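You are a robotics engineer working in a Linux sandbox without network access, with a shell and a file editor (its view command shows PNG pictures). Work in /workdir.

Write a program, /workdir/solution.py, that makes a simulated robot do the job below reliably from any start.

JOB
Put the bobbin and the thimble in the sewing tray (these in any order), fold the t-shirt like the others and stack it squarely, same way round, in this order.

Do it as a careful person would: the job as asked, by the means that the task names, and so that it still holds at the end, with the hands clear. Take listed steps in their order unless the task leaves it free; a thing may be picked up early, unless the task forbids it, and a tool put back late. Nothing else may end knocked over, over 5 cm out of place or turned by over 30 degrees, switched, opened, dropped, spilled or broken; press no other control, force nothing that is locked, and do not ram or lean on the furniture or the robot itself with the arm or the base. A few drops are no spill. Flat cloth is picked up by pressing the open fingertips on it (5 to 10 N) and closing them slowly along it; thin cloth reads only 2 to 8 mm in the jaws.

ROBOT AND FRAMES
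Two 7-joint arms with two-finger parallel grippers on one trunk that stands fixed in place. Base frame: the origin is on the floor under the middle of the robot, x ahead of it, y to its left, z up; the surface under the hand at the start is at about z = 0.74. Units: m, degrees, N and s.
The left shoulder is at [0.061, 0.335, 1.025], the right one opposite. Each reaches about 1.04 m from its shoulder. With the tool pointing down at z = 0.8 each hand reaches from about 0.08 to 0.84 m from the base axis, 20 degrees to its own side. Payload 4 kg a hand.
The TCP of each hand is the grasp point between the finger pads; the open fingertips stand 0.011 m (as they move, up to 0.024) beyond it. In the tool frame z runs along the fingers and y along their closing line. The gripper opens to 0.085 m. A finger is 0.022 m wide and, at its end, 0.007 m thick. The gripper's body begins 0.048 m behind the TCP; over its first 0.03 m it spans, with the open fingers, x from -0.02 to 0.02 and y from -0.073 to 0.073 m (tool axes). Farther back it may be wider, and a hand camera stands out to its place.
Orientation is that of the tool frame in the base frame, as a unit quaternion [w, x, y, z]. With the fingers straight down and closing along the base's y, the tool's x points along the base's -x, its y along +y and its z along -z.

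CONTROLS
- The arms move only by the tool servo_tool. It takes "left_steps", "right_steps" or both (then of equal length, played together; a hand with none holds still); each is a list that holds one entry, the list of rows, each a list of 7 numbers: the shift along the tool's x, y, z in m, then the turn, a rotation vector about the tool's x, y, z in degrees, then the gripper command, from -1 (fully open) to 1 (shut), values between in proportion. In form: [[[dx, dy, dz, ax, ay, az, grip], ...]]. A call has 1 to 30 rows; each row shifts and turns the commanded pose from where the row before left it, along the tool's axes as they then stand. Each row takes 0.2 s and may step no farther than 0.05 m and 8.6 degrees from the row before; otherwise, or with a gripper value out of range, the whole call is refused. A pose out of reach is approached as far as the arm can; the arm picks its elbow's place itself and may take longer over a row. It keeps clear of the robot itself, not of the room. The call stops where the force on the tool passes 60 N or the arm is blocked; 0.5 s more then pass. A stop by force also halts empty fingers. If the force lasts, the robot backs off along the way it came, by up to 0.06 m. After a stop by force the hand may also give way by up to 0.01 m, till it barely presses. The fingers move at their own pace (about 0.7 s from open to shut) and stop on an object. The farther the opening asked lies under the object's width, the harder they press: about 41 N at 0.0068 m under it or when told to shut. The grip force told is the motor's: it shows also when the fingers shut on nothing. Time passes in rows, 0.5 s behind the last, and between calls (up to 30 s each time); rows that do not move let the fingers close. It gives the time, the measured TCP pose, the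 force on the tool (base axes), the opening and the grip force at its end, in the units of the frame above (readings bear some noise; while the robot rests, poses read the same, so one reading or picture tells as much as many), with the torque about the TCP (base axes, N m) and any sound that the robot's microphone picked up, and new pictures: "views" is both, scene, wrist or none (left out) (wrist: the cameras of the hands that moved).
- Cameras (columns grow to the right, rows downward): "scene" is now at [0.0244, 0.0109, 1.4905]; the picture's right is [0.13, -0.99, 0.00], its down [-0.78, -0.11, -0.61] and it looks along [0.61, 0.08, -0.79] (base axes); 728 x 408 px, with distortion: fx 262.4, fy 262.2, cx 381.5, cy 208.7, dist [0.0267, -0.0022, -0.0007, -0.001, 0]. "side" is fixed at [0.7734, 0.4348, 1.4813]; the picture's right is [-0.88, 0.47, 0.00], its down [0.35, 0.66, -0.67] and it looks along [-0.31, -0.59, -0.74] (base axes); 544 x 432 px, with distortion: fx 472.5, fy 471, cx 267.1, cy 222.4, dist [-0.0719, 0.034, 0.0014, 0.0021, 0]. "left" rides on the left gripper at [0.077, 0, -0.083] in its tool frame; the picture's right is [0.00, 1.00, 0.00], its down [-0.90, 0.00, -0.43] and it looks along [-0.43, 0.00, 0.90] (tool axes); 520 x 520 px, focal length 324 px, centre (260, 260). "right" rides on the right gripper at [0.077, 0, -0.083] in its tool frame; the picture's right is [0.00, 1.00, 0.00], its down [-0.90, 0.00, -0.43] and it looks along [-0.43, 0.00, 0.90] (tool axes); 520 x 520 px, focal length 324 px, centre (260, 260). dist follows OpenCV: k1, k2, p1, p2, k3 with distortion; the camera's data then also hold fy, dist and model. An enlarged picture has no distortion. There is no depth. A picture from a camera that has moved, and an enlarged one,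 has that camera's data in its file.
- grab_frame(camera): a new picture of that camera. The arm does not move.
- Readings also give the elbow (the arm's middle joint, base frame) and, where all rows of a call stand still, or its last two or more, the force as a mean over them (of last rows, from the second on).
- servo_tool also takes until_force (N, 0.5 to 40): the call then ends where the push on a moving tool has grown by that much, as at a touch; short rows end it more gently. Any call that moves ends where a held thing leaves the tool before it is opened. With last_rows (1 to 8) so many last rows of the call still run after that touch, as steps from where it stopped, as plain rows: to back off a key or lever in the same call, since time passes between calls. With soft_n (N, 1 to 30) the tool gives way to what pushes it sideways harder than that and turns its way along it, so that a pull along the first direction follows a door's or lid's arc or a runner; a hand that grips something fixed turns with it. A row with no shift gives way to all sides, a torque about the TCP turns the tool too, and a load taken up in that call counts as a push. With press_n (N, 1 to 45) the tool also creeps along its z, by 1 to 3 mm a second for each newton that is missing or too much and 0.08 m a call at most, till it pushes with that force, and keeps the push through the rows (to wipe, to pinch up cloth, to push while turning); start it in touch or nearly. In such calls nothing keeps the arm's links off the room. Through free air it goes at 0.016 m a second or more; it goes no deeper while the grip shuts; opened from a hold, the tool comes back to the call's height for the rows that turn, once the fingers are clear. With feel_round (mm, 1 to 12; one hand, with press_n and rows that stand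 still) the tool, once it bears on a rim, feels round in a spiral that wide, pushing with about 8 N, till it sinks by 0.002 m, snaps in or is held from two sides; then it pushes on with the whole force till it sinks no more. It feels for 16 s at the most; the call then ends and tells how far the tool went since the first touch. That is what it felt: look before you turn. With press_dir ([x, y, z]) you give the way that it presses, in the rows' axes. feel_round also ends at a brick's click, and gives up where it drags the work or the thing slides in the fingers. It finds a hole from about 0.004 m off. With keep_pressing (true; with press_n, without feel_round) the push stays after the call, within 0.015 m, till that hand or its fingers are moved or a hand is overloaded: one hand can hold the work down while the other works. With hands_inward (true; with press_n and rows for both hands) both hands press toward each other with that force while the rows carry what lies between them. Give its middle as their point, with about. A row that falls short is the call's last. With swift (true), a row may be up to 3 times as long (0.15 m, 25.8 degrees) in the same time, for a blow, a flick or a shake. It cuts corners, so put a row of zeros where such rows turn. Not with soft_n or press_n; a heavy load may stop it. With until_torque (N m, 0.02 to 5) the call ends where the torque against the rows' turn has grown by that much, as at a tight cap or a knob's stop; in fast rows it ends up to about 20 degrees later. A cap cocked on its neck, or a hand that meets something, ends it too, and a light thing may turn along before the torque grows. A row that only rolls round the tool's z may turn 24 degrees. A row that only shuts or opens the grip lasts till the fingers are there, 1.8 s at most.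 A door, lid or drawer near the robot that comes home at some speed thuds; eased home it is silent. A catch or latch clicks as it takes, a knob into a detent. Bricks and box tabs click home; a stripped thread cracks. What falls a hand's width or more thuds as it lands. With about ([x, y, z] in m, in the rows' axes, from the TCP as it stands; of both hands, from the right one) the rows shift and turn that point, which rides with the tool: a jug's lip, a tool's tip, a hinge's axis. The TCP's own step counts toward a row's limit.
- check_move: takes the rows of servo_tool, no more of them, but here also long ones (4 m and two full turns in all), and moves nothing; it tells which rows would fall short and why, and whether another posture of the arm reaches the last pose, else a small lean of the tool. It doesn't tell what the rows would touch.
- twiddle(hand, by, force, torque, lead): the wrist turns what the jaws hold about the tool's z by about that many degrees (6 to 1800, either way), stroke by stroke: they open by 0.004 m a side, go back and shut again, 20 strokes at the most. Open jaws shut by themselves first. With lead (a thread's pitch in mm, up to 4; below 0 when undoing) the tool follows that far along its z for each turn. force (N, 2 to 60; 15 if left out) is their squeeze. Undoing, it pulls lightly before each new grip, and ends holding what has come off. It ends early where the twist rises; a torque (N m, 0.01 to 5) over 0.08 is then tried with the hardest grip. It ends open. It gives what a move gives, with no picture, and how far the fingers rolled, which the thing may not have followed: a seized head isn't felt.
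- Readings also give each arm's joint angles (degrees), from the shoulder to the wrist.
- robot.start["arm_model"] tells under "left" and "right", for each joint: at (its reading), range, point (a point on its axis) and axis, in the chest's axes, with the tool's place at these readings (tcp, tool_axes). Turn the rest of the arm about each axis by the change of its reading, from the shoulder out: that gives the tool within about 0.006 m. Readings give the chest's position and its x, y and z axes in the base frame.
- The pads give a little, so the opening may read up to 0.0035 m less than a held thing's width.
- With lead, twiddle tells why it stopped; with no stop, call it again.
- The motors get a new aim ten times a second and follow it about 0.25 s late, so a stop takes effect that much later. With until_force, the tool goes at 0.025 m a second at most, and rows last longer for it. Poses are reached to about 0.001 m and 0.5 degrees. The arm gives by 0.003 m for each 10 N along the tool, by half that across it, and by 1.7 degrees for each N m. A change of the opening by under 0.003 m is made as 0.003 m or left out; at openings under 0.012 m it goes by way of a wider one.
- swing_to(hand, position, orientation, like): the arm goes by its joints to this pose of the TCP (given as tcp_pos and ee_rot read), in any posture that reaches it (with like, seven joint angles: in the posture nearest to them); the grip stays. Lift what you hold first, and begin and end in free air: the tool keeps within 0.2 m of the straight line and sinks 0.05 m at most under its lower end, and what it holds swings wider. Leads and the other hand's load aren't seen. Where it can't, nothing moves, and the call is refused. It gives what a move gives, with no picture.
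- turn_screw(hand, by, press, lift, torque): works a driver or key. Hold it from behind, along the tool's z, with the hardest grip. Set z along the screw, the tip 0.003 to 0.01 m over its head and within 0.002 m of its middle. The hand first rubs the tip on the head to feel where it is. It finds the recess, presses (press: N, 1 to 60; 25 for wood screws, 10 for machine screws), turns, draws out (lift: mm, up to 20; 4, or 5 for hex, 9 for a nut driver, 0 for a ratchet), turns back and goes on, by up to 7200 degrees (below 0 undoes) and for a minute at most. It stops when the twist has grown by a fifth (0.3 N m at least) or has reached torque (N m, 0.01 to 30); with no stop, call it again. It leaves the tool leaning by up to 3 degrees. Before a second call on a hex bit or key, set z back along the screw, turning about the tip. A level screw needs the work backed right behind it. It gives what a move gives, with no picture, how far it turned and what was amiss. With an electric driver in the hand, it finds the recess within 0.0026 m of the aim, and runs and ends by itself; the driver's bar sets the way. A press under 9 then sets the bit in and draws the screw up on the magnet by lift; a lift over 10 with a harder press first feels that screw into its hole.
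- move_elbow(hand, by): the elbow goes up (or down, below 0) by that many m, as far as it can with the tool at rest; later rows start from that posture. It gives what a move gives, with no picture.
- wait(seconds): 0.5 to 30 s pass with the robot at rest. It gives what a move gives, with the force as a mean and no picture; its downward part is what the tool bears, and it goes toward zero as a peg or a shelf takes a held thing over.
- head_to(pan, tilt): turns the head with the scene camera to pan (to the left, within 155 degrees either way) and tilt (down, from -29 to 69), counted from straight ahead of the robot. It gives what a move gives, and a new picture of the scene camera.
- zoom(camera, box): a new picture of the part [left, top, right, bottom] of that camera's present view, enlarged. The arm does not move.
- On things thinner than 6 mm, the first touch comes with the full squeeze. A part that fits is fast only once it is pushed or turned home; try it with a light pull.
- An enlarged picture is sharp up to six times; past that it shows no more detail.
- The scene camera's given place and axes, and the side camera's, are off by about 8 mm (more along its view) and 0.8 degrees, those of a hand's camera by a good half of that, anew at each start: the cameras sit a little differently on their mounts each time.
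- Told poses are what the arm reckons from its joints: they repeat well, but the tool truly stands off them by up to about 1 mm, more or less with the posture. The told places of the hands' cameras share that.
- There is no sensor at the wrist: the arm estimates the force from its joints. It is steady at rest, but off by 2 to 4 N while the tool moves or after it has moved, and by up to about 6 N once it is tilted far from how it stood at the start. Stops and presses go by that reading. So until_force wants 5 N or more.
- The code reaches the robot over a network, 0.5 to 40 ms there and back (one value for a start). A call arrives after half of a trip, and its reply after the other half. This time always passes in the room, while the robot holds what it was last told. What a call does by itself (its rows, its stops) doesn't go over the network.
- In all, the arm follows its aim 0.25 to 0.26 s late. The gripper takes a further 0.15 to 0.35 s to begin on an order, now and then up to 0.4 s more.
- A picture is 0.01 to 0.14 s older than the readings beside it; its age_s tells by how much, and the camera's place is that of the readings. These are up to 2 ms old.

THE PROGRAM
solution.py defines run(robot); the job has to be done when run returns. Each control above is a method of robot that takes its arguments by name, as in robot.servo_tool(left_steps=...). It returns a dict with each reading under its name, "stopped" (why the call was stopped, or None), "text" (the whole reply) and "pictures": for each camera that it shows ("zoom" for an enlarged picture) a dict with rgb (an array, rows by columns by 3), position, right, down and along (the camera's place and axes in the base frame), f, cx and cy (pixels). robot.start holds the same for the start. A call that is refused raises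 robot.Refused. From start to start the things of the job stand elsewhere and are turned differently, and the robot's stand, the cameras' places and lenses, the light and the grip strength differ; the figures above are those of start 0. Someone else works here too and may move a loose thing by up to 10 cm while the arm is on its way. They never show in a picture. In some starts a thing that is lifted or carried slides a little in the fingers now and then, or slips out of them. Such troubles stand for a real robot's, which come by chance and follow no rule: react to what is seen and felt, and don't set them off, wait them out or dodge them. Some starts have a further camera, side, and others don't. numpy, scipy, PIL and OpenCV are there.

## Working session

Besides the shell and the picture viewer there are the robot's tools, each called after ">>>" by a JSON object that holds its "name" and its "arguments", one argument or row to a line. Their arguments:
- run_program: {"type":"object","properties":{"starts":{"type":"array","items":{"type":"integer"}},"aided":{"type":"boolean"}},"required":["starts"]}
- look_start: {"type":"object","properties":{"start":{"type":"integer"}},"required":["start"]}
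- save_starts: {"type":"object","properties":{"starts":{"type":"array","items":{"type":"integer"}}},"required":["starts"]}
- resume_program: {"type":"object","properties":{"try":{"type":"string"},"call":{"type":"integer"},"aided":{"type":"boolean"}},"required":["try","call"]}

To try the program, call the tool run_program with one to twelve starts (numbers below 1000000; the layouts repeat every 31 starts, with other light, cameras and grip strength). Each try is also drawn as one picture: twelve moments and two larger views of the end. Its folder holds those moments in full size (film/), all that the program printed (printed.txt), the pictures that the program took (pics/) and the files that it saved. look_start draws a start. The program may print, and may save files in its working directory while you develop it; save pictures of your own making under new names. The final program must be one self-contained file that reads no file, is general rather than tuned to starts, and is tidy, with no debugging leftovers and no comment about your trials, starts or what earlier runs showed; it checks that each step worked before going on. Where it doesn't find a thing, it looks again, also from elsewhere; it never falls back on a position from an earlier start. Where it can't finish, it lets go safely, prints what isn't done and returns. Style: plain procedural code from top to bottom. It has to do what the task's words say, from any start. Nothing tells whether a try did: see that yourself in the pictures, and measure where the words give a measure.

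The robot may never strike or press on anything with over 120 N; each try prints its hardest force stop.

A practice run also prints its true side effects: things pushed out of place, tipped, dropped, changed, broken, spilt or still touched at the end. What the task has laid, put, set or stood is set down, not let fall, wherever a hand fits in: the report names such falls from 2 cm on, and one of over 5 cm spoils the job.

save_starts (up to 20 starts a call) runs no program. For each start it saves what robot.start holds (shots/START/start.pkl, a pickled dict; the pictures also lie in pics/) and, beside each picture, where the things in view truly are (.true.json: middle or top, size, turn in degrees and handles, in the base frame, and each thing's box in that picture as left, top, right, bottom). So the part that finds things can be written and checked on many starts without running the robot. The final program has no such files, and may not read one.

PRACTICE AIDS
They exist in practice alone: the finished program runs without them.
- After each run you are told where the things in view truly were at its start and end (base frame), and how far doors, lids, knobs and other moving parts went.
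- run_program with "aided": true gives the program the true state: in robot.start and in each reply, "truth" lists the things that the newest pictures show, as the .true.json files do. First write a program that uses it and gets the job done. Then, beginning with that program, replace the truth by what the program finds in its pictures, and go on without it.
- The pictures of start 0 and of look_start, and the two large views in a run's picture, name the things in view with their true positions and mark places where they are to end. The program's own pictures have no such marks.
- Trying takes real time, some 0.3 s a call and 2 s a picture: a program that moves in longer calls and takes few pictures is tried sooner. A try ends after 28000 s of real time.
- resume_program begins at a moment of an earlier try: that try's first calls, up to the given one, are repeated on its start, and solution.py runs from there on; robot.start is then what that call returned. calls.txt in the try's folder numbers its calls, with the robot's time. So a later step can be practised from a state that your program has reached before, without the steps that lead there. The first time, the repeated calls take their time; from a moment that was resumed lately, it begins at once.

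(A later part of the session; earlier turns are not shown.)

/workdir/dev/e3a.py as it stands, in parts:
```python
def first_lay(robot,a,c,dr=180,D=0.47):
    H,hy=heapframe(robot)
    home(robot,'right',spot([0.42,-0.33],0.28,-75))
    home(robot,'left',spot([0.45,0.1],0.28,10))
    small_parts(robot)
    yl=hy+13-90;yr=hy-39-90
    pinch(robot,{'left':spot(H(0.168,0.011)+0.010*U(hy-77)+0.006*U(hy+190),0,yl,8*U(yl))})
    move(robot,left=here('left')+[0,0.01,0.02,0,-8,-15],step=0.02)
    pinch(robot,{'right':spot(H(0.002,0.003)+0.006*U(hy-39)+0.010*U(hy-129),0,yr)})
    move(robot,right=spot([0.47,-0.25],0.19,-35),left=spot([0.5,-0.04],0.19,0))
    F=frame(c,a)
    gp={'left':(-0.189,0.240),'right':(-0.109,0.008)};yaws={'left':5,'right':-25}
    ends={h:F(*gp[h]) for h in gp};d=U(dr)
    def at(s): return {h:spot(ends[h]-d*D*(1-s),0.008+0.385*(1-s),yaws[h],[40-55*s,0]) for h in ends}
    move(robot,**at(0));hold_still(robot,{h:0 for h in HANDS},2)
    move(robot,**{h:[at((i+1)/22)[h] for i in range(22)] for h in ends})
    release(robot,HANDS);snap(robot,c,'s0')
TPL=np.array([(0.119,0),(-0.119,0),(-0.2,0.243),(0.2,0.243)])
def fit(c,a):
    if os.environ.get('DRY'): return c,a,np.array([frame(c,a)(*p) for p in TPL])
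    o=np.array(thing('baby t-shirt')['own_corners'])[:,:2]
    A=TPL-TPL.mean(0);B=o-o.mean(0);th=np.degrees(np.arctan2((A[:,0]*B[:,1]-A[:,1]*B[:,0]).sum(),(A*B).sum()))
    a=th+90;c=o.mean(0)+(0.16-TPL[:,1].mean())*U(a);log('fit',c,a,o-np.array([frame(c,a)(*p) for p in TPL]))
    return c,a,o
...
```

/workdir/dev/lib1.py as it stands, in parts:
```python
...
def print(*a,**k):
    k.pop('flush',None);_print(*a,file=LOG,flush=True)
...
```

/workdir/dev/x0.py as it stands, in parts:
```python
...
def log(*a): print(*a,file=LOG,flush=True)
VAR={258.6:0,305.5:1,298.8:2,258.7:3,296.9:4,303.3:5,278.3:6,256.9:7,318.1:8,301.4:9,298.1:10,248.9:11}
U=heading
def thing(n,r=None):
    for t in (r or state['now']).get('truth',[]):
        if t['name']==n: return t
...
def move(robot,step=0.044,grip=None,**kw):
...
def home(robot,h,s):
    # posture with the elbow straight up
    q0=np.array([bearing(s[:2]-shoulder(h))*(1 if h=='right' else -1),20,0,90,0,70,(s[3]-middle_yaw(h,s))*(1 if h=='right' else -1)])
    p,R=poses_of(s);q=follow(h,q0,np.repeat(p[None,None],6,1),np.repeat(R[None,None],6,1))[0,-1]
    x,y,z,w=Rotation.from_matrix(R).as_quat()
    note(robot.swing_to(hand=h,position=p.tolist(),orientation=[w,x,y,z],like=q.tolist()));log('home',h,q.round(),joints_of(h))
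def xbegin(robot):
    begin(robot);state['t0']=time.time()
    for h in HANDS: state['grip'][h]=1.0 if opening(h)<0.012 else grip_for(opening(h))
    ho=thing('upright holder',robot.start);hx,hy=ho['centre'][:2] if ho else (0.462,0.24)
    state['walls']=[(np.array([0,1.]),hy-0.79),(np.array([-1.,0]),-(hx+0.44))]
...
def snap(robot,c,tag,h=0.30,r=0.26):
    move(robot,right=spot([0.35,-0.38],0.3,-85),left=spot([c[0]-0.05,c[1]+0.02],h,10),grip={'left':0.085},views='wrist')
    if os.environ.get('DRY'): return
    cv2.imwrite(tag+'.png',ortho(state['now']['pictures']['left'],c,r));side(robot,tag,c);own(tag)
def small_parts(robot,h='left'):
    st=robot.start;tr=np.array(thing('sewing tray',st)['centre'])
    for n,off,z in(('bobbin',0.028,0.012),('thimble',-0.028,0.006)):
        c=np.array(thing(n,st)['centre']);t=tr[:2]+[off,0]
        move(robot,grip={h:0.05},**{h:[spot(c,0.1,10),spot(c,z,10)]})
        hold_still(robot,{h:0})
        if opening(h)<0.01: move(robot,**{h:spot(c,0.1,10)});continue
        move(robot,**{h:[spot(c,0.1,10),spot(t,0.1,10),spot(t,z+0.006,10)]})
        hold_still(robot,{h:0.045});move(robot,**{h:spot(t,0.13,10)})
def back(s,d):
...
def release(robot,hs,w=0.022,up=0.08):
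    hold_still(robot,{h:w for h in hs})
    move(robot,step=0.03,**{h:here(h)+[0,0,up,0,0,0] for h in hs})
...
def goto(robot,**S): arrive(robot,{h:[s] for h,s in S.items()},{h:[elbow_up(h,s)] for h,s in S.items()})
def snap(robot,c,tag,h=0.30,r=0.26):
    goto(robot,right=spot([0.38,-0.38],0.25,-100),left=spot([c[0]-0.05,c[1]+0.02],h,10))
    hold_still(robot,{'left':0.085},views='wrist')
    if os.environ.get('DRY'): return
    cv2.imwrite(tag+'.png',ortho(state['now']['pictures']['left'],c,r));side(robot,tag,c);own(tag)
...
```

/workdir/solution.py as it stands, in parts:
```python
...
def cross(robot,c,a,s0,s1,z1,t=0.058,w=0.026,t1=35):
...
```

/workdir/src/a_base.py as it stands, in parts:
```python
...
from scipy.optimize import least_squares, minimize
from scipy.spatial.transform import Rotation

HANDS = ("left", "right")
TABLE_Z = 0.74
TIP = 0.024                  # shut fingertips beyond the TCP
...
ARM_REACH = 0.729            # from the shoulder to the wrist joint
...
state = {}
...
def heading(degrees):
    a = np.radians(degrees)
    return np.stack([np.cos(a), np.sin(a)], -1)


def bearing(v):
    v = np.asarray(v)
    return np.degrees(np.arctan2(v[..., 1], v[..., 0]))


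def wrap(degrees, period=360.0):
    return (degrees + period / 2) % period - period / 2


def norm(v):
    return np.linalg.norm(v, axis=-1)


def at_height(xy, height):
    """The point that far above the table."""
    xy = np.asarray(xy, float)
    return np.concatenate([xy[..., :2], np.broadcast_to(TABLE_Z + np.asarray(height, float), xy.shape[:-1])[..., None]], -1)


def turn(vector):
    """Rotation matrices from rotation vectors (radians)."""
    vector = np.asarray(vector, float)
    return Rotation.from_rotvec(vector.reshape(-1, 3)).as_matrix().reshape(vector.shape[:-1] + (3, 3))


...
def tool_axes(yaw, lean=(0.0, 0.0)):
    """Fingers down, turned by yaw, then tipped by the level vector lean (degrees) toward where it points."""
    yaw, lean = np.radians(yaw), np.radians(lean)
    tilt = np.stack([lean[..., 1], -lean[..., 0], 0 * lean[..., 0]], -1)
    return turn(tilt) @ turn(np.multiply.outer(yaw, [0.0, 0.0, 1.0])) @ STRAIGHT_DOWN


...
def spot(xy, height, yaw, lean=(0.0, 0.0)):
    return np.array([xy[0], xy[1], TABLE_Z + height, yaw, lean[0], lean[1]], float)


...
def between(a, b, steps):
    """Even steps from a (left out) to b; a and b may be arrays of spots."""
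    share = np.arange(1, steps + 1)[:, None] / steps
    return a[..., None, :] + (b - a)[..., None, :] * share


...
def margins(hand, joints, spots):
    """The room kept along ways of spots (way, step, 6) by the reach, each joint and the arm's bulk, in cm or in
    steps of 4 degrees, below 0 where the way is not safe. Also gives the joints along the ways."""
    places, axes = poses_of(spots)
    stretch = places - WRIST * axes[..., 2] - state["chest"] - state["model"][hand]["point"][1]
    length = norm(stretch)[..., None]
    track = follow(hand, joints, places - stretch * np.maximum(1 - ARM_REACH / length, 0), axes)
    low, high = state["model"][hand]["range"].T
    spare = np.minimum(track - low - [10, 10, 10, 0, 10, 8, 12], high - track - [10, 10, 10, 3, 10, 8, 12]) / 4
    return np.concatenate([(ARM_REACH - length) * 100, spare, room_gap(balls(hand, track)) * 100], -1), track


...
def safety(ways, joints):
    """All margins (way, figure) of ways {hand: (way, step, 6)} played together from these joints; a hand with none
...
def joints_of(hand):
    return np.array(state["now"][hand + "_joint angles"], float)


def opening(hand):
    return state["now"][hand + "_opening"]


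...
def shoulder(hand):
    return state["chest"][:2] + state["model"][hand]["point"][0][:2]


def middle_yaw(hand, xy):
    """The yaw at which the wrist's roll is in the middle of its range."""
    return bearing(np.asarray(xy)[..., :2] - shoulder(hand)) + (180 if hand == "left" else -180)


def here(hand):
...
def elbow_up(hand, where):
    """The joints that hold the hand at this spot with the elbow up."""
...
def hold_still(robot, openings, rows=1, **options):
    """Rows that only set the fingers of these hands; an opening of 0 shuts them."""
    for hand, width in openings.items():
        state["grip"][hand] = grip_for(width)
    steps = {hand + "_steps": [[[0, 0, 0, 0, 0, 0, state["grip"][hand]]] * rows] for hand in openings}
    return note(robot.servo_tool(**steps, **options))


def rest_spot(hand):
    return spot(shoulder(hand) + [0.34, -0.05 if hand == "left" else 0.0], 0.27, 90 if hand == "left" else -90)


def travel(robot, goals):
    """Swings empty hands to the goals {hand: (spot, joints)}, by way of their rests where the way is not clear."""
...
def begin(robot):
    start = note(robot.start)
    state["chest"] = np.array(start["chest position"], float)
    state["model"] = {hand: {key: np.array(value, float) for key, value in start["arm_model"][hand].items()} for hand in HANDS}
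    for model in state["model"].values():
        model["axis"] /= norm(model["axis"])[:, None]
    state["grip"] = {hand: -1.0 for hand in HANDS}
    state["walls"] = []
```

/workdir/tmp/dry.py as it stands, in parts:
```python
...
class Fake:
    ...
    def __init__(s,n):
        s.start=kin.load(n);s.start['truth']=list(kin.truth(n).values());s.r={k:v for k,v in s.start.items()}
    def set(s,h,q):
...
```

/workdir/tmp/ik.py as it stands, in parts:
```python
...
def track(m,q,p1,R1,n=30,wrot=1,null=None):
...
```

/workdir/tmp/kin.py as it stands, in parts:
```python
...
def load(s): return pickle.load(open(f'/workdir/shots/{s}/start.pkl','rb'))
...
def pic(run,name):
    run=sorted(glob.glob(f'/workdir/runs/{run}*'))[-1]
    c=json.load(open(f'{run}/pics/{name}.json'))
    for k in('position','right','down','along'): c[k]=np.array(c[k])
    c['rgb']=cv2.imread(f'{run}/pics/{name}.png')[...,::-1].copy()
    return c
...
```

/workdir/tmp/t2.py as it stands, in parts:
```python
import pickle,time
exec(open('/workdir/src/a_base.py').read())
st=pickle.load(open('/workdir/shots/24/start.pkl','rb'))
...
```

View /workdir/tmp/a.png

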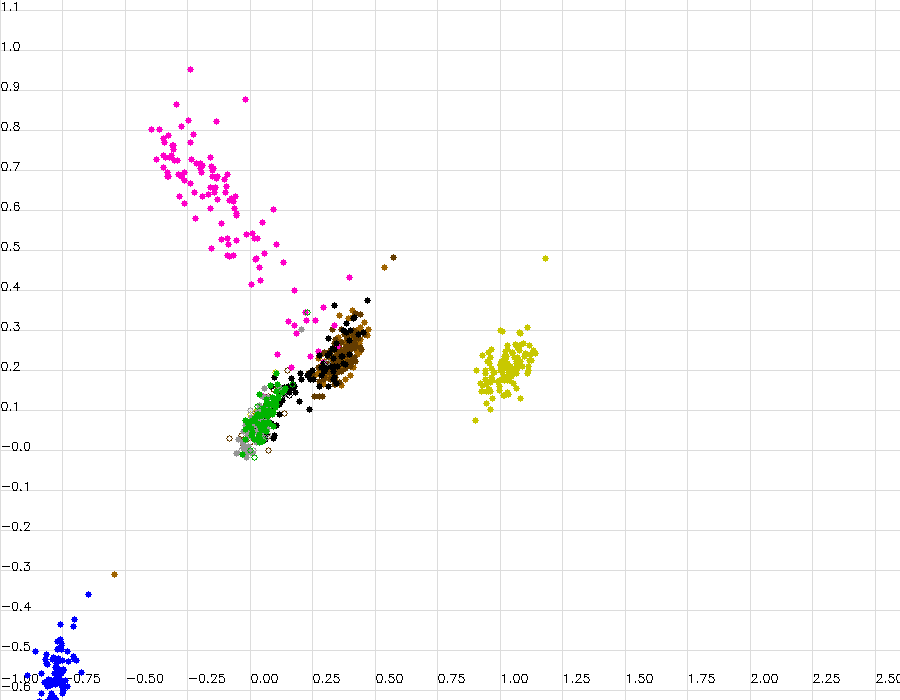

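```bash
cd /workdir; cat > src/b_sight.py <<'E'


# ---------------------------------------------------------------- cameras

def view_of(reply, name, camera=None):
    """A picture with its camera's data, and two tints of each pixel: how yellow and how red it is."""
    shot = reply["pictures"][name]
    logs = np.log(cv2.GaussianBlur(shot["rgb"].astype(np.float32), (0, 0), 0.8) + 8)
    return {"camera": camera or name, "rgb": shot["rgb"], "position": np.array(shot["position"], float),
            "axes": np.array([shot["right"], shot["down"], shot["along"]], float).T,
            "lens": np.array([[shot["f"], 0, shot["cx"]], [0, shot.get("fy", shot["f"]), shot["cy"]], [0, 0, 1]], float),
            "dist": np.array(shot.get("dist", np.zeros(5)), float),
            "yellow": logs[..., 1] - logs[..., 2], "red": logs[..., 0] - logs[..., 1], "bright": logs[..., 1]}


def placement(view, mount=None):
    """The camera's place and axes, put right by what is known of its mount."""
    mount = state["mount"].get(view["camera"], np.zeros(6)) if mount is None else mount
    return view["position"] + view["axes"] @ mount[:3], view["axes"] @ turn(mount[3:])


def project(view, points):
    position, axes = placement(view)
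    local = (np.asarray(points, float) - position) @ axes
    x, y = np.moveaxis(np.clip(local[..., :2] / np.maximum(local[..., 2:], 1e-3), -2.5, 2.5), -1, 0)
    k1, k2, p1, p2, k3 = view["dist"]
    r = x * x + y * y
    k = 1 + r * (k1 + r * (k2 + r * k3))
    bent = np.stack([x * k + 2 * p1 * x * y + p2 * (r + 2 * x * x), y * k + p1 * (r + 2 * y * y) + 2 * p2 * x * y], -1)
    return bent * np.diag(view["lens"])[:2] + view["lens"][:2, 2]


def sight_lines(view, pixels):
    """Unit directions through the pixels, in the camera's own axes."""
    flat = cv2.undistortPoints(np.asarray(pixels, float).reshape(-1, 1, 2), view["lens"], view["dist"])[:, 0]
    lines = np.c_[flat, np.ones(len(flat))]
    return lines / norm(lines)[:, None]


def on_level(view, pixels, height):
    """Where the sight lines through the pixels meet the level that far above the table."""
    position, axes = placement(view)
    lines = sight_lines(view, pixels) @ axes.T
    return (position + lines * ((TABLE_Z + height - position[2]) / np.minimum(lines[:, 2], -1e-3))[:, None])[:, :2]


def sample(view, layer, points, outside=np.nan):
    """One layer of the view at the pixels that show these points (rows, columns, 3)."""
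    pixels = project(view, points).astype(np.float32)
    return cv2.remap(view[layer], pixels[..., 0], pixels[..., 1], cv2.INTER_LINEAR, borderValue=outside)


def grid_round(centre, half, cell):
    steps = np.arange(-half, half + cell / 2, cell)
    return np.asarray(centre)[:2] + np.stack(np.meshgrid(steps, steps, indexing="ij"), -1)


def viewpoint(target, distance, yaw, lean):
    """The spot from which a hand's camera has the target in the part of its picture that the fingers leave free."""
    axes = tool_axes(yaw, lean)
    tip = at_height(target, 0.0) + axes @ (np.array([-0.077, 0, 0.083 + TIP]) - distance * np.array([-0.19, 0, 0.98]))
    return np.array([*tip, yaw, *lean])


def look(robot, target, distance, turned=0.0, lean=(0.0, 0.0), hand=None):
    """A picture of the target from above, by the hand that is nearest to the work."""
    hand = hand or state["eye"]
    other = HANDS[1 - HANDS.index(hand)]
    rest = rest_spot(other)
    joints = {other: elbow_up(other, rest)}
    outward = heading(bearing(np.asarray(target)[:2] - shoulder(hand)))
    options = []
    for extra in (0, 10, 20, 30, -10, 40, -20):
        where = viewpoint(target, distance, middle_yaw(hand, target) + turned, np.asarray(lean) + extra * outward)
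        joints[hand] = elbow_up(hand, where)
        options.append((min(safety({hand: where[None, None]}, joints)[0].min(), 2.0), where, joints[hand]))
        if options[-1][0] == 2.0:
            break
    margin, where, goal = max(options, key=lambda option: option[0])
    if margin < 0:
        return None
    travel(robot, {hand: (where, goal), other: (rest, joints[other])})
    return view_of(hold_still(robot, {hand: 0.085}, views="wrist"), hand)


def calibrate(views):
    """Finds how the cameras truly sit on their mounts, so that the sight lines to the same marks meet."""
    sift, marks = cv2.SIFT_create(1500, contrastThreshold=0.012), []
    for view in views:
        grey = cv2.cvtColor(view["rgb"], cv2.COLOR_RGB2GRAY)
        points, looks = sift.detectAndCompute(cv2.GaussianBlur(grey, (0, 0), 0.7), None)
        marks.append((sight_lines(view, np.array([p.pt for p in points]) - 0.25), looks))
    pairs = []
    for i in range(len(views)):
        for j in range(i):
            found = cv2.BFMatcher().knnMatch(marks[i][1], marks[j][1], k=2)
            a, b = np.array([(m.queryIdx, m.trainIdx) for m, n in found if m.distance < 0.8 * n.distance] + [(0, 0)]).T
            pairs.append([views[i], marks[i][0][a], views[j], marks[j][0][b]])
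    cameras = sorted({view["camera"] for view in views})
    doubt = np.array([0.005] * 3 + [0.008] * 3)

    def meeting(mounts, one, a, two, b):
        mounts = dict(zip(cameras, mounts.reshape(-1, 6) * doubt))
        (p, first), (q, second) = placement(one, mounts[one["camera"]]), placement(two, mounts[two["camera"]])
        a, b = a @ first.T, b @ second.T
        across = np.cross(a, b)
        size = np.maximum(norm(across), 1e-6)
        return across @ (q - p) / size, p[2] + a[:, 2] * (np.cross(q - p, b) * across).sum(1) / size ** 2 - TABLE_Z

    mounts = np.zeros(6 * len(cameras))
    for limit in (0.02, 0.005, 0.002):
        kept = []
        for one, a, two, b in pairs:
            gap, height = meeting(mounts, one, a, two, b)
            good = (abs(gap) < limit) & (height > -0.005 - limit) & (height < 0.12)
            kept.append((one, a[good], two, b[good]))
        mounts = least_squares(lambda m: np.concatenate([meeting(m, *pair)[0] * 4 / limit for pair in kept] + [m]),
                               mounts, loss="soft_l1").x
    state["mount"].update(zip(cameras, mounts.reshape(-1, 6) * doubt))
    return [meeting(mounts, *pair) for pair in kept]


# ---------------------------------------------------------------- the shirt

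CLOTH = 0.68                 # yellow tint above which a pixel shows cloth
CELL = 0.001

# The flat shirt's outline: across its middle line, and up from its hem.
HALF_SHIRT = np.array([(0.119, 0), (0.119, 0.205), (0.153, 0.187), (0.2, 0.243), (0.118, 0.295), (0.046, 0.32), (0.02, 0.31)])
SHIRT = np.vstack([HALF_SHIRT, HALF_SHIRT[::-1] * [-1, 1]])


def in_box(points, box, more=0.0):
    centre, angle, size = box
    local = (points - centre) @ np.array([heading(angle), heading(angle + 90)]).T
    return (abs(local) < np.asarray(size) / 2 + more).all(-1)


def shirt_outline(view, near, height, on_pile=False):
    """The outline of the largest piece of cloth near that place, as points on the given level."""
    grid = grid_round(near, 0.32, CELL)
    cloth = np.nan_to_num(sample(view, "yellow", at_height(grid, height))) > CLOTH
    cloth |= np.nan_to_num(sample(view, "red", at_height(grid, height))) > 0.85
    if not on_pile:
        eye = placement(view)[0]
        for level in (0.0, 0.02, 0.04):
            cloth &= ~in_box(eye[:2] + (grid - eye[:2]) * (eye[2] - TABLE_Z - level) / (eye[2] - TABLE_Z - height), state["pile"], 0.008)
    cloth = cv2.morphologyEx(cloth.astype(np.uint8), cv2.MORPH_OPEN, np.ones((3, 3)))
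    outlines = cv2.findContours(cloth, cv2.RETR_EXTERNAL, cv2.CHAIN_APPROX_NONE)[0]
    if not outlines:
        return None
    columns, rows = max(outlines, key=cv2.contourArea)[:, 0].T
    return ndimage.gaussian_filter1d(grid[rows, columns], 1.5, axis=0, mode="wrap")


def area_of(outline):
    return cv2.contourArea(outline.astype(np.float32))


def along_edges(polygon, gap=0.003):
    ends = np.roll(polygon, -1, 0)
    return np.vstack([between(a, b, max(int(norm(b - a) / gap), 1)) for a, b in zip(polygon, ends)])


def placed(points, origin, angle):
    """Shirt coordinates on the table, for the hem's middle at origin and the collar toward that angle."""
    points = np.asarray(points, float)
    return origin + points[..., :1] * heading(angle - 90) + points[..., 1:2] * heading(angle)


def unplaced(points, origin, angle):
    return (points - origin) @ np.array([heading(angle - 90), heading(angle)]).T


def fit_shape(shape, outline):
    """Lays the shape's outline on the seen one. Gives the origin, the angle and each shape point's miss."""
    tree, fits = cKDTree(outline), []
    middle = shape.mean(0)
    for angle in np.arange(0.0, 360.0, 30.0):
        origin = outline.mean(0) - placed(middle, np.zeros(2), angle)
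        for _ in range(30):
            points = placed(shape, origin, angle)
            misses, nearest = tree.query(points)
            weights = 1 / (1 + (misses / (2 * np.median(misses) + 0.001)) ** 2)
            a, b = np.average(points, 0, weights), np.average(outline[nearest], 0, weights)
            p, q = points - a, outline[nearest] - b
            change = np.degrees(np.arctan2(weights @ (p[:, 0] * q[:, 1] - p[:, 1] * q[:, 0]), weights @ (p * q).sum(1)))
            origin, angle = placed(origin - a, b, change + 90), angle + change
        fits.append((misses.mean() + cKDTree(points).query(outline)[0].mean(), origin, wrap(angle), misses))
    return min(fits, key=lambda fit: fit[0])[1:]
E
python3 - <<'E'
s=open('/workdir/src/a_base.py').read()
s=s.replace("from scipy.spatial.transform","from scipy.spatial import cKDTree\nfrom scipy.spatial.transform")
s=s.replace('''    state["walls"] = []''','''    state["walls"], state["mount"] = [], {}''')
# keep clear of the wrist singularity
s=s.replace('''    return np.concatenate([(ARM_REACH - length) * 100, spare,''','''    spare[..., 5] = np.minimum(spare[..., 5], (track[..., 5] - 4) / 4)
    return np.concatenate([(ARM_REACH - length) * 100, spare,''')
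open('/workdir/src/a_base.py','w').write(s)
E
cat > dev/e5.py <<'E'
def survey0(robot):
    state['eye']='right';state['pile']=(np.array([0.625,-0.418]),4,(0.185,0.17))
    c=np.array(thing('baby t-shirt',robot.start)['centre'][:2])+[-0.03,0.03]
    vs=[look(robot,c,d,t,l) for d,t,l in((0.42,90,(0,0)),(0.34,0,(15,-12)),(0.38,-100,(0,15)),(0.3,-20,(-10,10)))]
    if os.environ.get('DRY'): return
    r=calibrate([v for v in vs if v]);m=state['mount']['right']
    log('mount',(m[:3]*1000).round(1),np.degrees(m[3:]).round(2),[len(g) for g,h in r],'rms',np.concatenate([g for g,h in r]).std()*1000,'h',np.percentile(np.concatenate([h for g,h in r]),[5,15,30,50])*1000)
def topview(v,c,r=0.26,res=0.001,h=0.006,marks=()):
    g=grid_round(c,r,res)[::-1,::-1];p=project(v,at_height(g,h)).astype(np.float32)
    im=cv2.remap(v['rgb'][...,::-1].copy(),p[...,0],p[...,1],cv2.INTER_LINEAR)
    for pts,col in marks:
        for q in np.atleast_2d(pts): cv2.circle(im,(int(round((g[0,0,1]-q[1])/res)),int(round((g[0,0,0]-q[0])/res))),0 if len(pts)>30 else 2,col,-1)
    return im
def see_flat(robot,c,tag):
    v=look(robot,c,0.42)
    if os.environ.get('DRY'): return c-0.16*U(88),88,placed(along_edges(SHIRT,0.001),c-0.16*U(88),88)
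    o=shirt_outline(v,c,0.004);sh=along_edges(SHIRT);org,a,m=fit_shape(sh,o)
    t=thing('baby t-shirt');tc=np.array(t['own_corners']+[t['neck']])[:,:2]
    log(tag,'fit',org,a,'miss',m.mean(),m.max(),'area',area_of(o),'truth corner gaps',cKDTree(o).query(tc)[0]*1000)
    cv2.imwrite(tag+'.png',topview(v,c,marks=[(o,(255,0,0)),(placed(sh,org,a),(0,0,255)),(tc,(0,255,0))]))
    return org,a,o
def edge_at(o,p,out):
    d=(o-p)@out;l=abs((o-p)@np.array([-out[1],out[0]]));k=(l<0.008)&(abs(d)<0.03)
    return p+out*(np.median(d[k]) if k.any() else 0)
def experiment(robot):
    xbegin(robot)
    v=VAR[robot.start['pictures']['scene']['f']];log('variant',v)
    survey0(robot)
    a=88;c=np.array([0.47,-0.15])
    first_lay(robot,a,c)
    sites=[((-0.119,0.05),(-1,0)),((-0.06,0),(0,-1)),((0.04,0),(0,-1)),((0.119,0.07),(1,0)),((0.119,0.15),(1,0)),((0.177,0.215),(0.77,-0.64)),((0.09,0.305),(0.33,0.94)),((-0.09,0.305),(-0.33,0.94)),((-0.177,0.215),(-0.77,-0.64)),((-0.119,0.14),(-1,0))]
    # w, outer face inside the edge, tilt, lean, force
    T=[(0.022,-0.003,0,0,7),(0.022,-0.003,8,0,7),(0.022,-0.003,16,0,7),(0.03,-0.003,0,0,7),(0.03,-0.003,8,0,7),(0.03,-0.01,8,0,7),(0.022,0.003,0,0,7),(0.022,0.003,8,0,7),
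       (0.016,0.009,0,0,7),(0.022,0.009,0,0,7),(0.03,0.009,0,0,7),(0.022,0.009,0,20,7),(0.03,0.009,0,35,7),(0.03,-0.003,5,20,7),(0.03,-0.003,5,35,7),(0.022,0.009,12,0,7),(0.022,0.009,-12,0,7),(0.022,-0.003,4,0,14),(0.022,0.009,0,0,14),(0.04,-0.003,4,0,7)]
    n=0
    for rnd in range(2):
        org,a,o=see_flat(robot,c,'f%d'%rnd);c=placed((0,0.16),org,a)
        for i,(p,out) in enumerate(sites):
            k=(n*7+v*3)%len(T);n+=1;w,off,tilt,lean,force=T[k]
            out=placed(out,np.zeros(2),a);e=edge_at(o,placed(p,org,a),out);m=e-out*(off+w/2)
            h='right' if i in(1,2,3,4,5) else 'left'
            y=bearing(out)-90;y=middle_yaw(h,m)+wrap(y-middle_yaw(h,m),180)
            sd=U(y)*np.sign(U(y)@(m-shoulder(h)))
            z=0.004+(w/2+0.007)*np.sin(np.radians(abs(tilt)))+0.011*np.sin(np.radians(lean))
            s=spot(m,z,y,-tilt*out+lean*sd);up=s+[0,0,0.1,0,0,0];oh=HANDS[1-HANDS.index(h)]
            goto(robot,**{h:up,oh:rest_spot(oh)})
            move(robot,grip={h:w},**{h:[s+[0,0,0.02,0,0,0],s]})
            hold_still(robot,{h:w},2,press_n=force);f0=state['now'][h+'_wrist_force'][2];z0=here(h)[2]
            hold_still(robot,{h:0},press_n=force);o0=opening(h)
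            r=move(robot,views='wrist',**{h:s+[*(-0.008*out),0.03,0,0,0]});o1=opening(h)
            if not os.environ.get('DRY'): cv2.imwrite('p%02d_%d_%02d.png'%(k,v,n),r['pictures'][h]['rgb'][290:450,170:350,::-1])
            log('PINCH',k,T[k],'site',i,h,'F %.1f z %.4f open %.4f %.4f'%(f0,z0,o0,o1),r['stopped'] and 'LOST')
            move(robot,**{h:s+[*(0.008*out),0.003,0,0,0]});hold_still(robot,{h:0.025});move(robot,**{h:up})
    see_flat(robot,c,'f2')
E
python3 - <<'E'
s=open('/workdir/dev/e3a.py').read()
s=s.replace("release(robot,HANDS);snap(robot,c,'s0')","release(robot,HANDS,up=0.12)")
s=s.replace("""    home(robot,'right',spot([0.42,-0.33],0.28,-75))
    home(robot,'left',spot([0.45,0.1],0.28,10))
    small_parts(robot)
""","""    goto(robot,right=spot([0.42,-0.33],0.28,-75),left=spot([0.45,0.1],0.28,10))
    small_parts(robot)
""")
open('/workdir/dev/e3a.py','w').write(s)
s=open('/workdir/dev/x0.py').read()
s=s.replace("""        c=np.array(thing(n,st)['centre']);t=tr[:2]+[off,0]
""","""        c=np.array(thing(n,st)['centre']);t=tr[:2]+[off,0]
        for _ in range(2):
            move(robot,grip={h:0.05},views='wrist',**{h:spot(c,0.2,10)});c2=np.array((thing(n) or {'centre':c})['centre'])
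            if norm(c2-c)<0.005: break
            c=c2
""")
open('/workdir/dev/x0.py','w').write(s)
s=open('/workdir/tmp/dry.py').read()
s=s.replace("s.start=kin.load(n);","s.start=kin.load(n);s.start.setdefault('stopped',None);")
open('/workdir/tmp/dry.py','w').write(s)
E
cat src/a_base.py src/b_sight.py dev/x0.py dev/e3a.py dev/e5.py > solution.py; (python3 tmp/dry.py 24 55 86 117 > tmp/d1.txt 2>&1 & python3 tmp/dry.py 148 179 210 241 > tmp/d2.txt 2>&1; wait); cat tmp/d1.txt tmp/d2.txt | grep -v 'PINCH\|closed' | head -70
```

```text
variant 0
UNSAFE travel 0.03965676251445463
UNSAFE line experiment  ['left'] [(21, -0.5), (22, -3.6), (32, -0.5), (34, -1.0), (35, -3.6), (37, -0.6), (38, -1.3)]
UNSAFE line experiment  ['left'] [(22, -3.9), (34, -1.3), (35, -3.9), (38, -0.3)]
UNSAFE line experiment  ['left'] [(22, -1.0), (32, -0.1), (34, -0.2), (35, -1.0)]
UNSAFE line experiment  ['left'] [(18, -1.1), (21, -2.7), (22, -3.4), (32, -1.1), (34, -1.1), (35, -3.1), (37, -3.4), (38, -1.5), (39, -0.6)]
UNSAFE travel 0.015464882084954903
UNSAFE line experiment  ['right'] [(4, -0.2), (6, -11.2)]
UNSAFE line experiment  ['right'] [(4, -0.1), (6, -9.4)]
UNSAFE line experiment  ['right'] [(4, -0.3), (6, -11.0)]
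UNSAFE line experiment  ['right'] [(4, -0.1), (6, -9.0)]
UNSAFE travel 0.03982910178156136
UNSAFE line experiment  ['left'] [(18, -0.3), (21, -1.5), (22, -5.1), (30, -0.3), (32, -0.8), (34, -1.2), (35, -5.1), (37, -1.4), (38, -2.0)]
UNSAFE line experiment  ['left'] [(22, -5.1), (32, -0.2), (34, -1.4), (35, -5.1), (38, -0.8)]
UNSAFE line experiment  ['left'] [(22, -2.1), (32, -0.7), (34, -0.6), (35, -2.1)]
UNSAFE line experiment  ['left'] [(18, -1.8), (21, -4.2), (22, -4.6), (30, -1.1), (32, -1.8), (34, -1.4), (35, -4.6), (37, -4.6), (38, -2.3), (39, -1.3)]
UNSAFE travel 0.01154227970811468
UNSAFE line experiment  ['left'] [(6, -3.3)]
UNSAFE line experiment  ['left'] [(6, -2.2)]
UNSAFE line experiment  ['left'] [(6, -3.4)]
UNSAFE line experiment  ['left'] [(6, -2.2)]
end 159.39999999999984 real 5.640691041946411
variant 1
UNSAFE travel 0.04012103615568302
UNSAFE line experiment  ['left'] [(21, -0.8), (22, -4.0), (32, -0.6), (34, -1.1), (35, -4.0), (37, -0.8), (38, -1.4)]
UNSAFE line experiment  ['left'] [(22, -4.2), (32, -0.0), (34, -1.4), (35, -4.2), (38, -0.5)]
UNSAFE line experiment  ['left'] [(22, -1.3), (32, -0.3), (34, -0.3), (35, -1.3)]
UNSAFE line experiment  ['left'] [(18, -1.3), (21, -3.1), (22, -3.7), (30, -0.1), (32, -1.3), (34, -1.2), (35, -3.5), (37, -3.7), (38, -1.7), (39, -0.8)]
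UNSAFE travel 0.014891044425246261
end 159.39999999999984 real 5.6369407176971436
variant 2
UNSAFE travel 0.04047577911887512
UNSAFE line experiment  ['left'] [(21, -0.9), (22, -4.2), (32, -0.7), (34, -1.2), (35, -4.2), (37, -1.0), (38, -1.6)]
UNSAFE line experiment  ['left'] [(22, -4.4), (32, -0.1), (34, -1.4), (35, -4.4), (38, -0.6)]
UNSAFE line experiment  ['left'] [(22, -1.4), (32, -0.4), (34, -0.4), (35, -1.4)]
UNSAFE line experiment  ['left'] [(18, -1.4), (21, -3.3), (22, -3.9), (30, -0.3), (32, -1.4), (34, -1.3), (35, -3.7), (37, -3.9), (38, -1.9), (39, -0.9)]
UNSAFE travel 0.014817411293171392
UNSAFE line experiment  ['right'] [(4, -1.1), (6, -6.3)]
UNSAFE line experiment  ['right'] [(4, -0.8), (6, -4.1)]
UNSAFE line experiment  ['right'] [(4, -1.1), (6, -6.0)]
UNSAFE line experiment  ['right'] [(4, -0.8), (6, -3.7)]
UNSAFE travel 0.01263451897647093
UNSAFE line experiment  ['left'] [(18, -1.5), (21, -1.5), (22, -4.4), (23, -1.7), (30, -1.5), (31, -1.0), (33, -1.4), (35, -4.4), (37, -0.8), (38, -1.8)]
UNSAFE line experiment  ['left'] [(22, -3.0), (23, -1.9), (31, -0.2), (33, -1.5), (35, -3.0), (38, -0.0)]
UNSAFE line experiment  ['left'] [(22, -2.2), (23, -1.2), (31, -1.1), (33, -0.7), (35, -2.2)]
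UNSAFE line experiment  ['left'] [(18, -2.9), (20, -0.0), (21, -4.5), (22, -4.5), (23, -1.8), (30, -2.9), (31, -1.5), (32, -1.0), (33, -1.7), (35, -4.5), (37, -3.9), (38, -2.3), (39, -1.0)]
UNSAFE line experiment  ['left'] [(6, -9.4)]
UNSAFE line experiment  ['left'] [(6, -8.0)]
UNSAFE line experiment  ['left'] [(6, -9.1)]
UNSAFE line experiment  ['left'] [(6, -7.5)]
end 159.39999999999984 real 5.774225950241089
variant 3
UNSAFE travel 0.04016940138034833
UNSAFE line experiment  ['left'] [(18, -0.0), (21, -1.3), (22, -4.8), (30, -0.0), (32, -0.7), (34, -1.2), (35, -4.8), (37, -1.2), (38, -1.8)]
UNSAFE line experiment  ['left'] [(22, -4.9), (32, -0.1), (34, -1.4), (35, -4.9), (38, -0.7)]
UNSAFE line experiment  ['left'] [(22, -1.8), (32, -0.5), (34, -0.5), (35, -1.8)]
UNSAFE line experiment  ['left'] [(18, -1.6), (21, -3.9), (22, -4.3), (30, -0.8), (32, -1.6), (34, -1.3), (35, -4.2), (37, -4.3), (38, -2.1), (39, -1.1)]
UNSAFE travel 0.012535023032059056
UNSAFE line experiment  ['left'] [(6, -0.3)]
UNSAFE line experiment  ['left'] [(6, -0.5)]
UNSAFE travel 0.03607955177306958
UNSAFE line experiment  ['left'] [(22, -2.2), (34, -0.5), (35, -2.2), (38, -0.5)]
UNSAFE line experiment  ['left'] [(22, -2.7), (34, -1.0), (35, -2.7)]
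UNSAFE line experiment  ['left'] [(18, -1.0), (21, -1.8), (22, -2.2), (32, -1.0), (34, -0.5), (35, -1.8), (37, -2.2), (38, -0.7)]
UNSAFE travel 0.015436351112134705
UNSAFE line experiment  ['right'] [(6, -2.3)]
UNSAFE line experiment  ['right'] [(6, -0.8)]
UNSAFE line experiment  ['right'] [(6, -2.1)]
UNSAFE line experiment  ['right'] [(6, -0.5)]
end 159.39999999999984 real 5.700883150100708
```

```bash
cd /workdir; python3 - <<'E'
s=open('dev/e5.py').read()
i=s.index("            h='right' if i in");j=s.index("            goto(robot,**{h:up")
s=s[:i]+'''            z=0.004+(w/2+0.007)*np.sin(np.radians(abs(tilt)))+0.011*np.sin(np.radians(lean));opts=[]
            for h in HANDS:
                y=bearing(out)-90;y=middle_yaw(h,m)+wrap(y-middle_yaw(h,m),180);oh=HANDS[1-HANDS.index(h)]
                for sg in(1,-1):
                    s=spot(m,z,y,-tilt*out+lean*sg*U(y));up=s+[0,0,0.1,0,0,0]
                    opts.append((min(safety({h:np.array([[up,s]])},{h:elbow_up(h,up),oh:elbow_up(oh,rest_spot(oh))})[0].min(),3)+0.01*(h=='right'),h,oh,s,up))
            mg,h,oh,s,up=max(opts,key=lambda x:x[0])
            if mg<0: log('skip',k,i);continue
'''+s[j:]
open('dev/e5.py','w').write(s)
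E
cat src/a_base.py src/b_sight.py dev/x0.py dev/e3a.py dev/e5.py > solution.py; (python3 tmp/dry.py 24 55 86 117 > tmp/d1.txt 2>&1 & python3 tmp/dry.py 148 179 210 241 > tmp/d2.txt 2>&1; wait); cat tmp/d1.txt tmp/d2.txt | grep -v 'PINCH\|closed\|^end' | head -50
cat > tmp/cal.py <<'E'
import sys;sys.path.insert(0,'/workdir/tmp')
import kin,glob,os
exec(open('/workdir/src/a_base.py').read()+open('/workdir/src/b_sight.py').read())
state['mount']={}
def V(run,name): return view_of({'pictures':{'x':kin.pic(run,name)}},'x',name.split('_')[1])
if __name__=='__main__':
    import time
    vs=[V('017_start24',os.path.basename(f)[:-4]) for f in sorted(glob.glob('/workdir/runs/017_start24/pics/*_left.png'))];print(len(vs))
    t=time.time();r=calibrate(vs);print(time.time()-t,state['mount'],[len(g) for g,h in r])
    state['pile']=(np.array([0.625,-0.418]),4,(0.185,0.17))
    for v in vs:
        o=shirt_outline(v,(0.47,-0.15),0.004);t=time.time();org,a,m=fit_shape(along_edges(SHIRT),o);print(org,a,m.mean(),area_of(o),time.time()-t)
E
python3 tmp/cal.py
```

```text
variant 0
variant 1
variant 2
variant 3
variant 4
UNSAFE travel 0.00016795709779662826
variant 5
UNSAFE travel 0.01732101464420873
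UNSAFE travel 0.011079768372969201
UNSAFE travel 0.01937308038711065
UNSAFE travel 0.003764700410192317
variant 6
variant 7
UNSAFE travel 0.021697505279293552
UNSAFE travel 0.012442092322288545Traceback (most recent call last):
  File "/workdir/tmp/cal.py", line 8, in <module>
    vs=[V('017_start24',os.path.basename(f)[:-4]) for f in sorted(glob.glob('/workdir/runs/017_start24/pics/*_left.png'))];print(len(vs))
        ~^^^^^^^^^^^^^^^^^^^^^^^^^^^^^^^^^^^^^^^^
  File "/workdir/tmp/cal.py", line 5, in V
    def V(run,name): return view_of({'pictures':{'x':kin.pic(run,name)}},'x',name.split('_')[1])
                                                     ~~~~~~~^^^^^^^^^^
  File "/workdir/tmp/kin.py", line 35, in pic
    c=json.load(open(f'{run}/pics/{name}.json'))
                ~~~~^^^^^^^^^^^^^^^^^^^^^^^^^^^
FileNotFoundError: [Errno 2] No such file or directory: '/workdir/runs/017_start241/pics/035_left.json'
```

```bash
cd /workdir; sed -i "s|run=sorted(glob.glob(f'/workdir/runs/{run}\*'))\[-1\]|run=sorted(glob.glob(f'/workdir/runs/{run}*'))[0]|" tmp/kin.py; python3 tmp/cal.py
python3 - <<'E'
s=open('/workdir/dev/e5.py').read()
s=s.replace("up=s+[0,0,0.1,0,0,0]","up=s+[0,0,0.13,0,0,0]")
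s=s.replace("            goto(robot,**{h:up","            if v==5 and os.environ.get('DRY'): log('go',h,up,joints_of('left'),joints_of('right'))\n            goto(robot,**{h:up")
open('/workdir/dev/e5.py','w').write(s)
E
cat src/a_base.py src/b_sight.py dev/x0.py dev/e3a.py dev/e5.py > solution.py; python3 tmp/dry.py 179 | grep -B1 UNSAFE
```

```text
4
0.5537047386169434 {'left': array([-0.0034231 ,  0.00050105,  0.00036619, -0.0100869 , -0.02196576,
       -0.01205656])} [13, 4, 52, 11, 75, 72]
[ 0.72898694 -0.12530094] -157.5964870047274 0.0685019373441487 0.025296425011059887 0.22864770889282227
[ 0.45796537 -0.33026778] 86.93629730801058 0.00796324732188899 0.0913634736716695 0.24424147605895996
[ 0.41752852 -0.31188593] 59.474659457515 0.019935087562773356 0.06730274495153837 0.23846912384033203
[0.48699205 0.05883703] -79.9535672553198 0.04971365019130263 0.03686842475495247 0.23539113998413086
```

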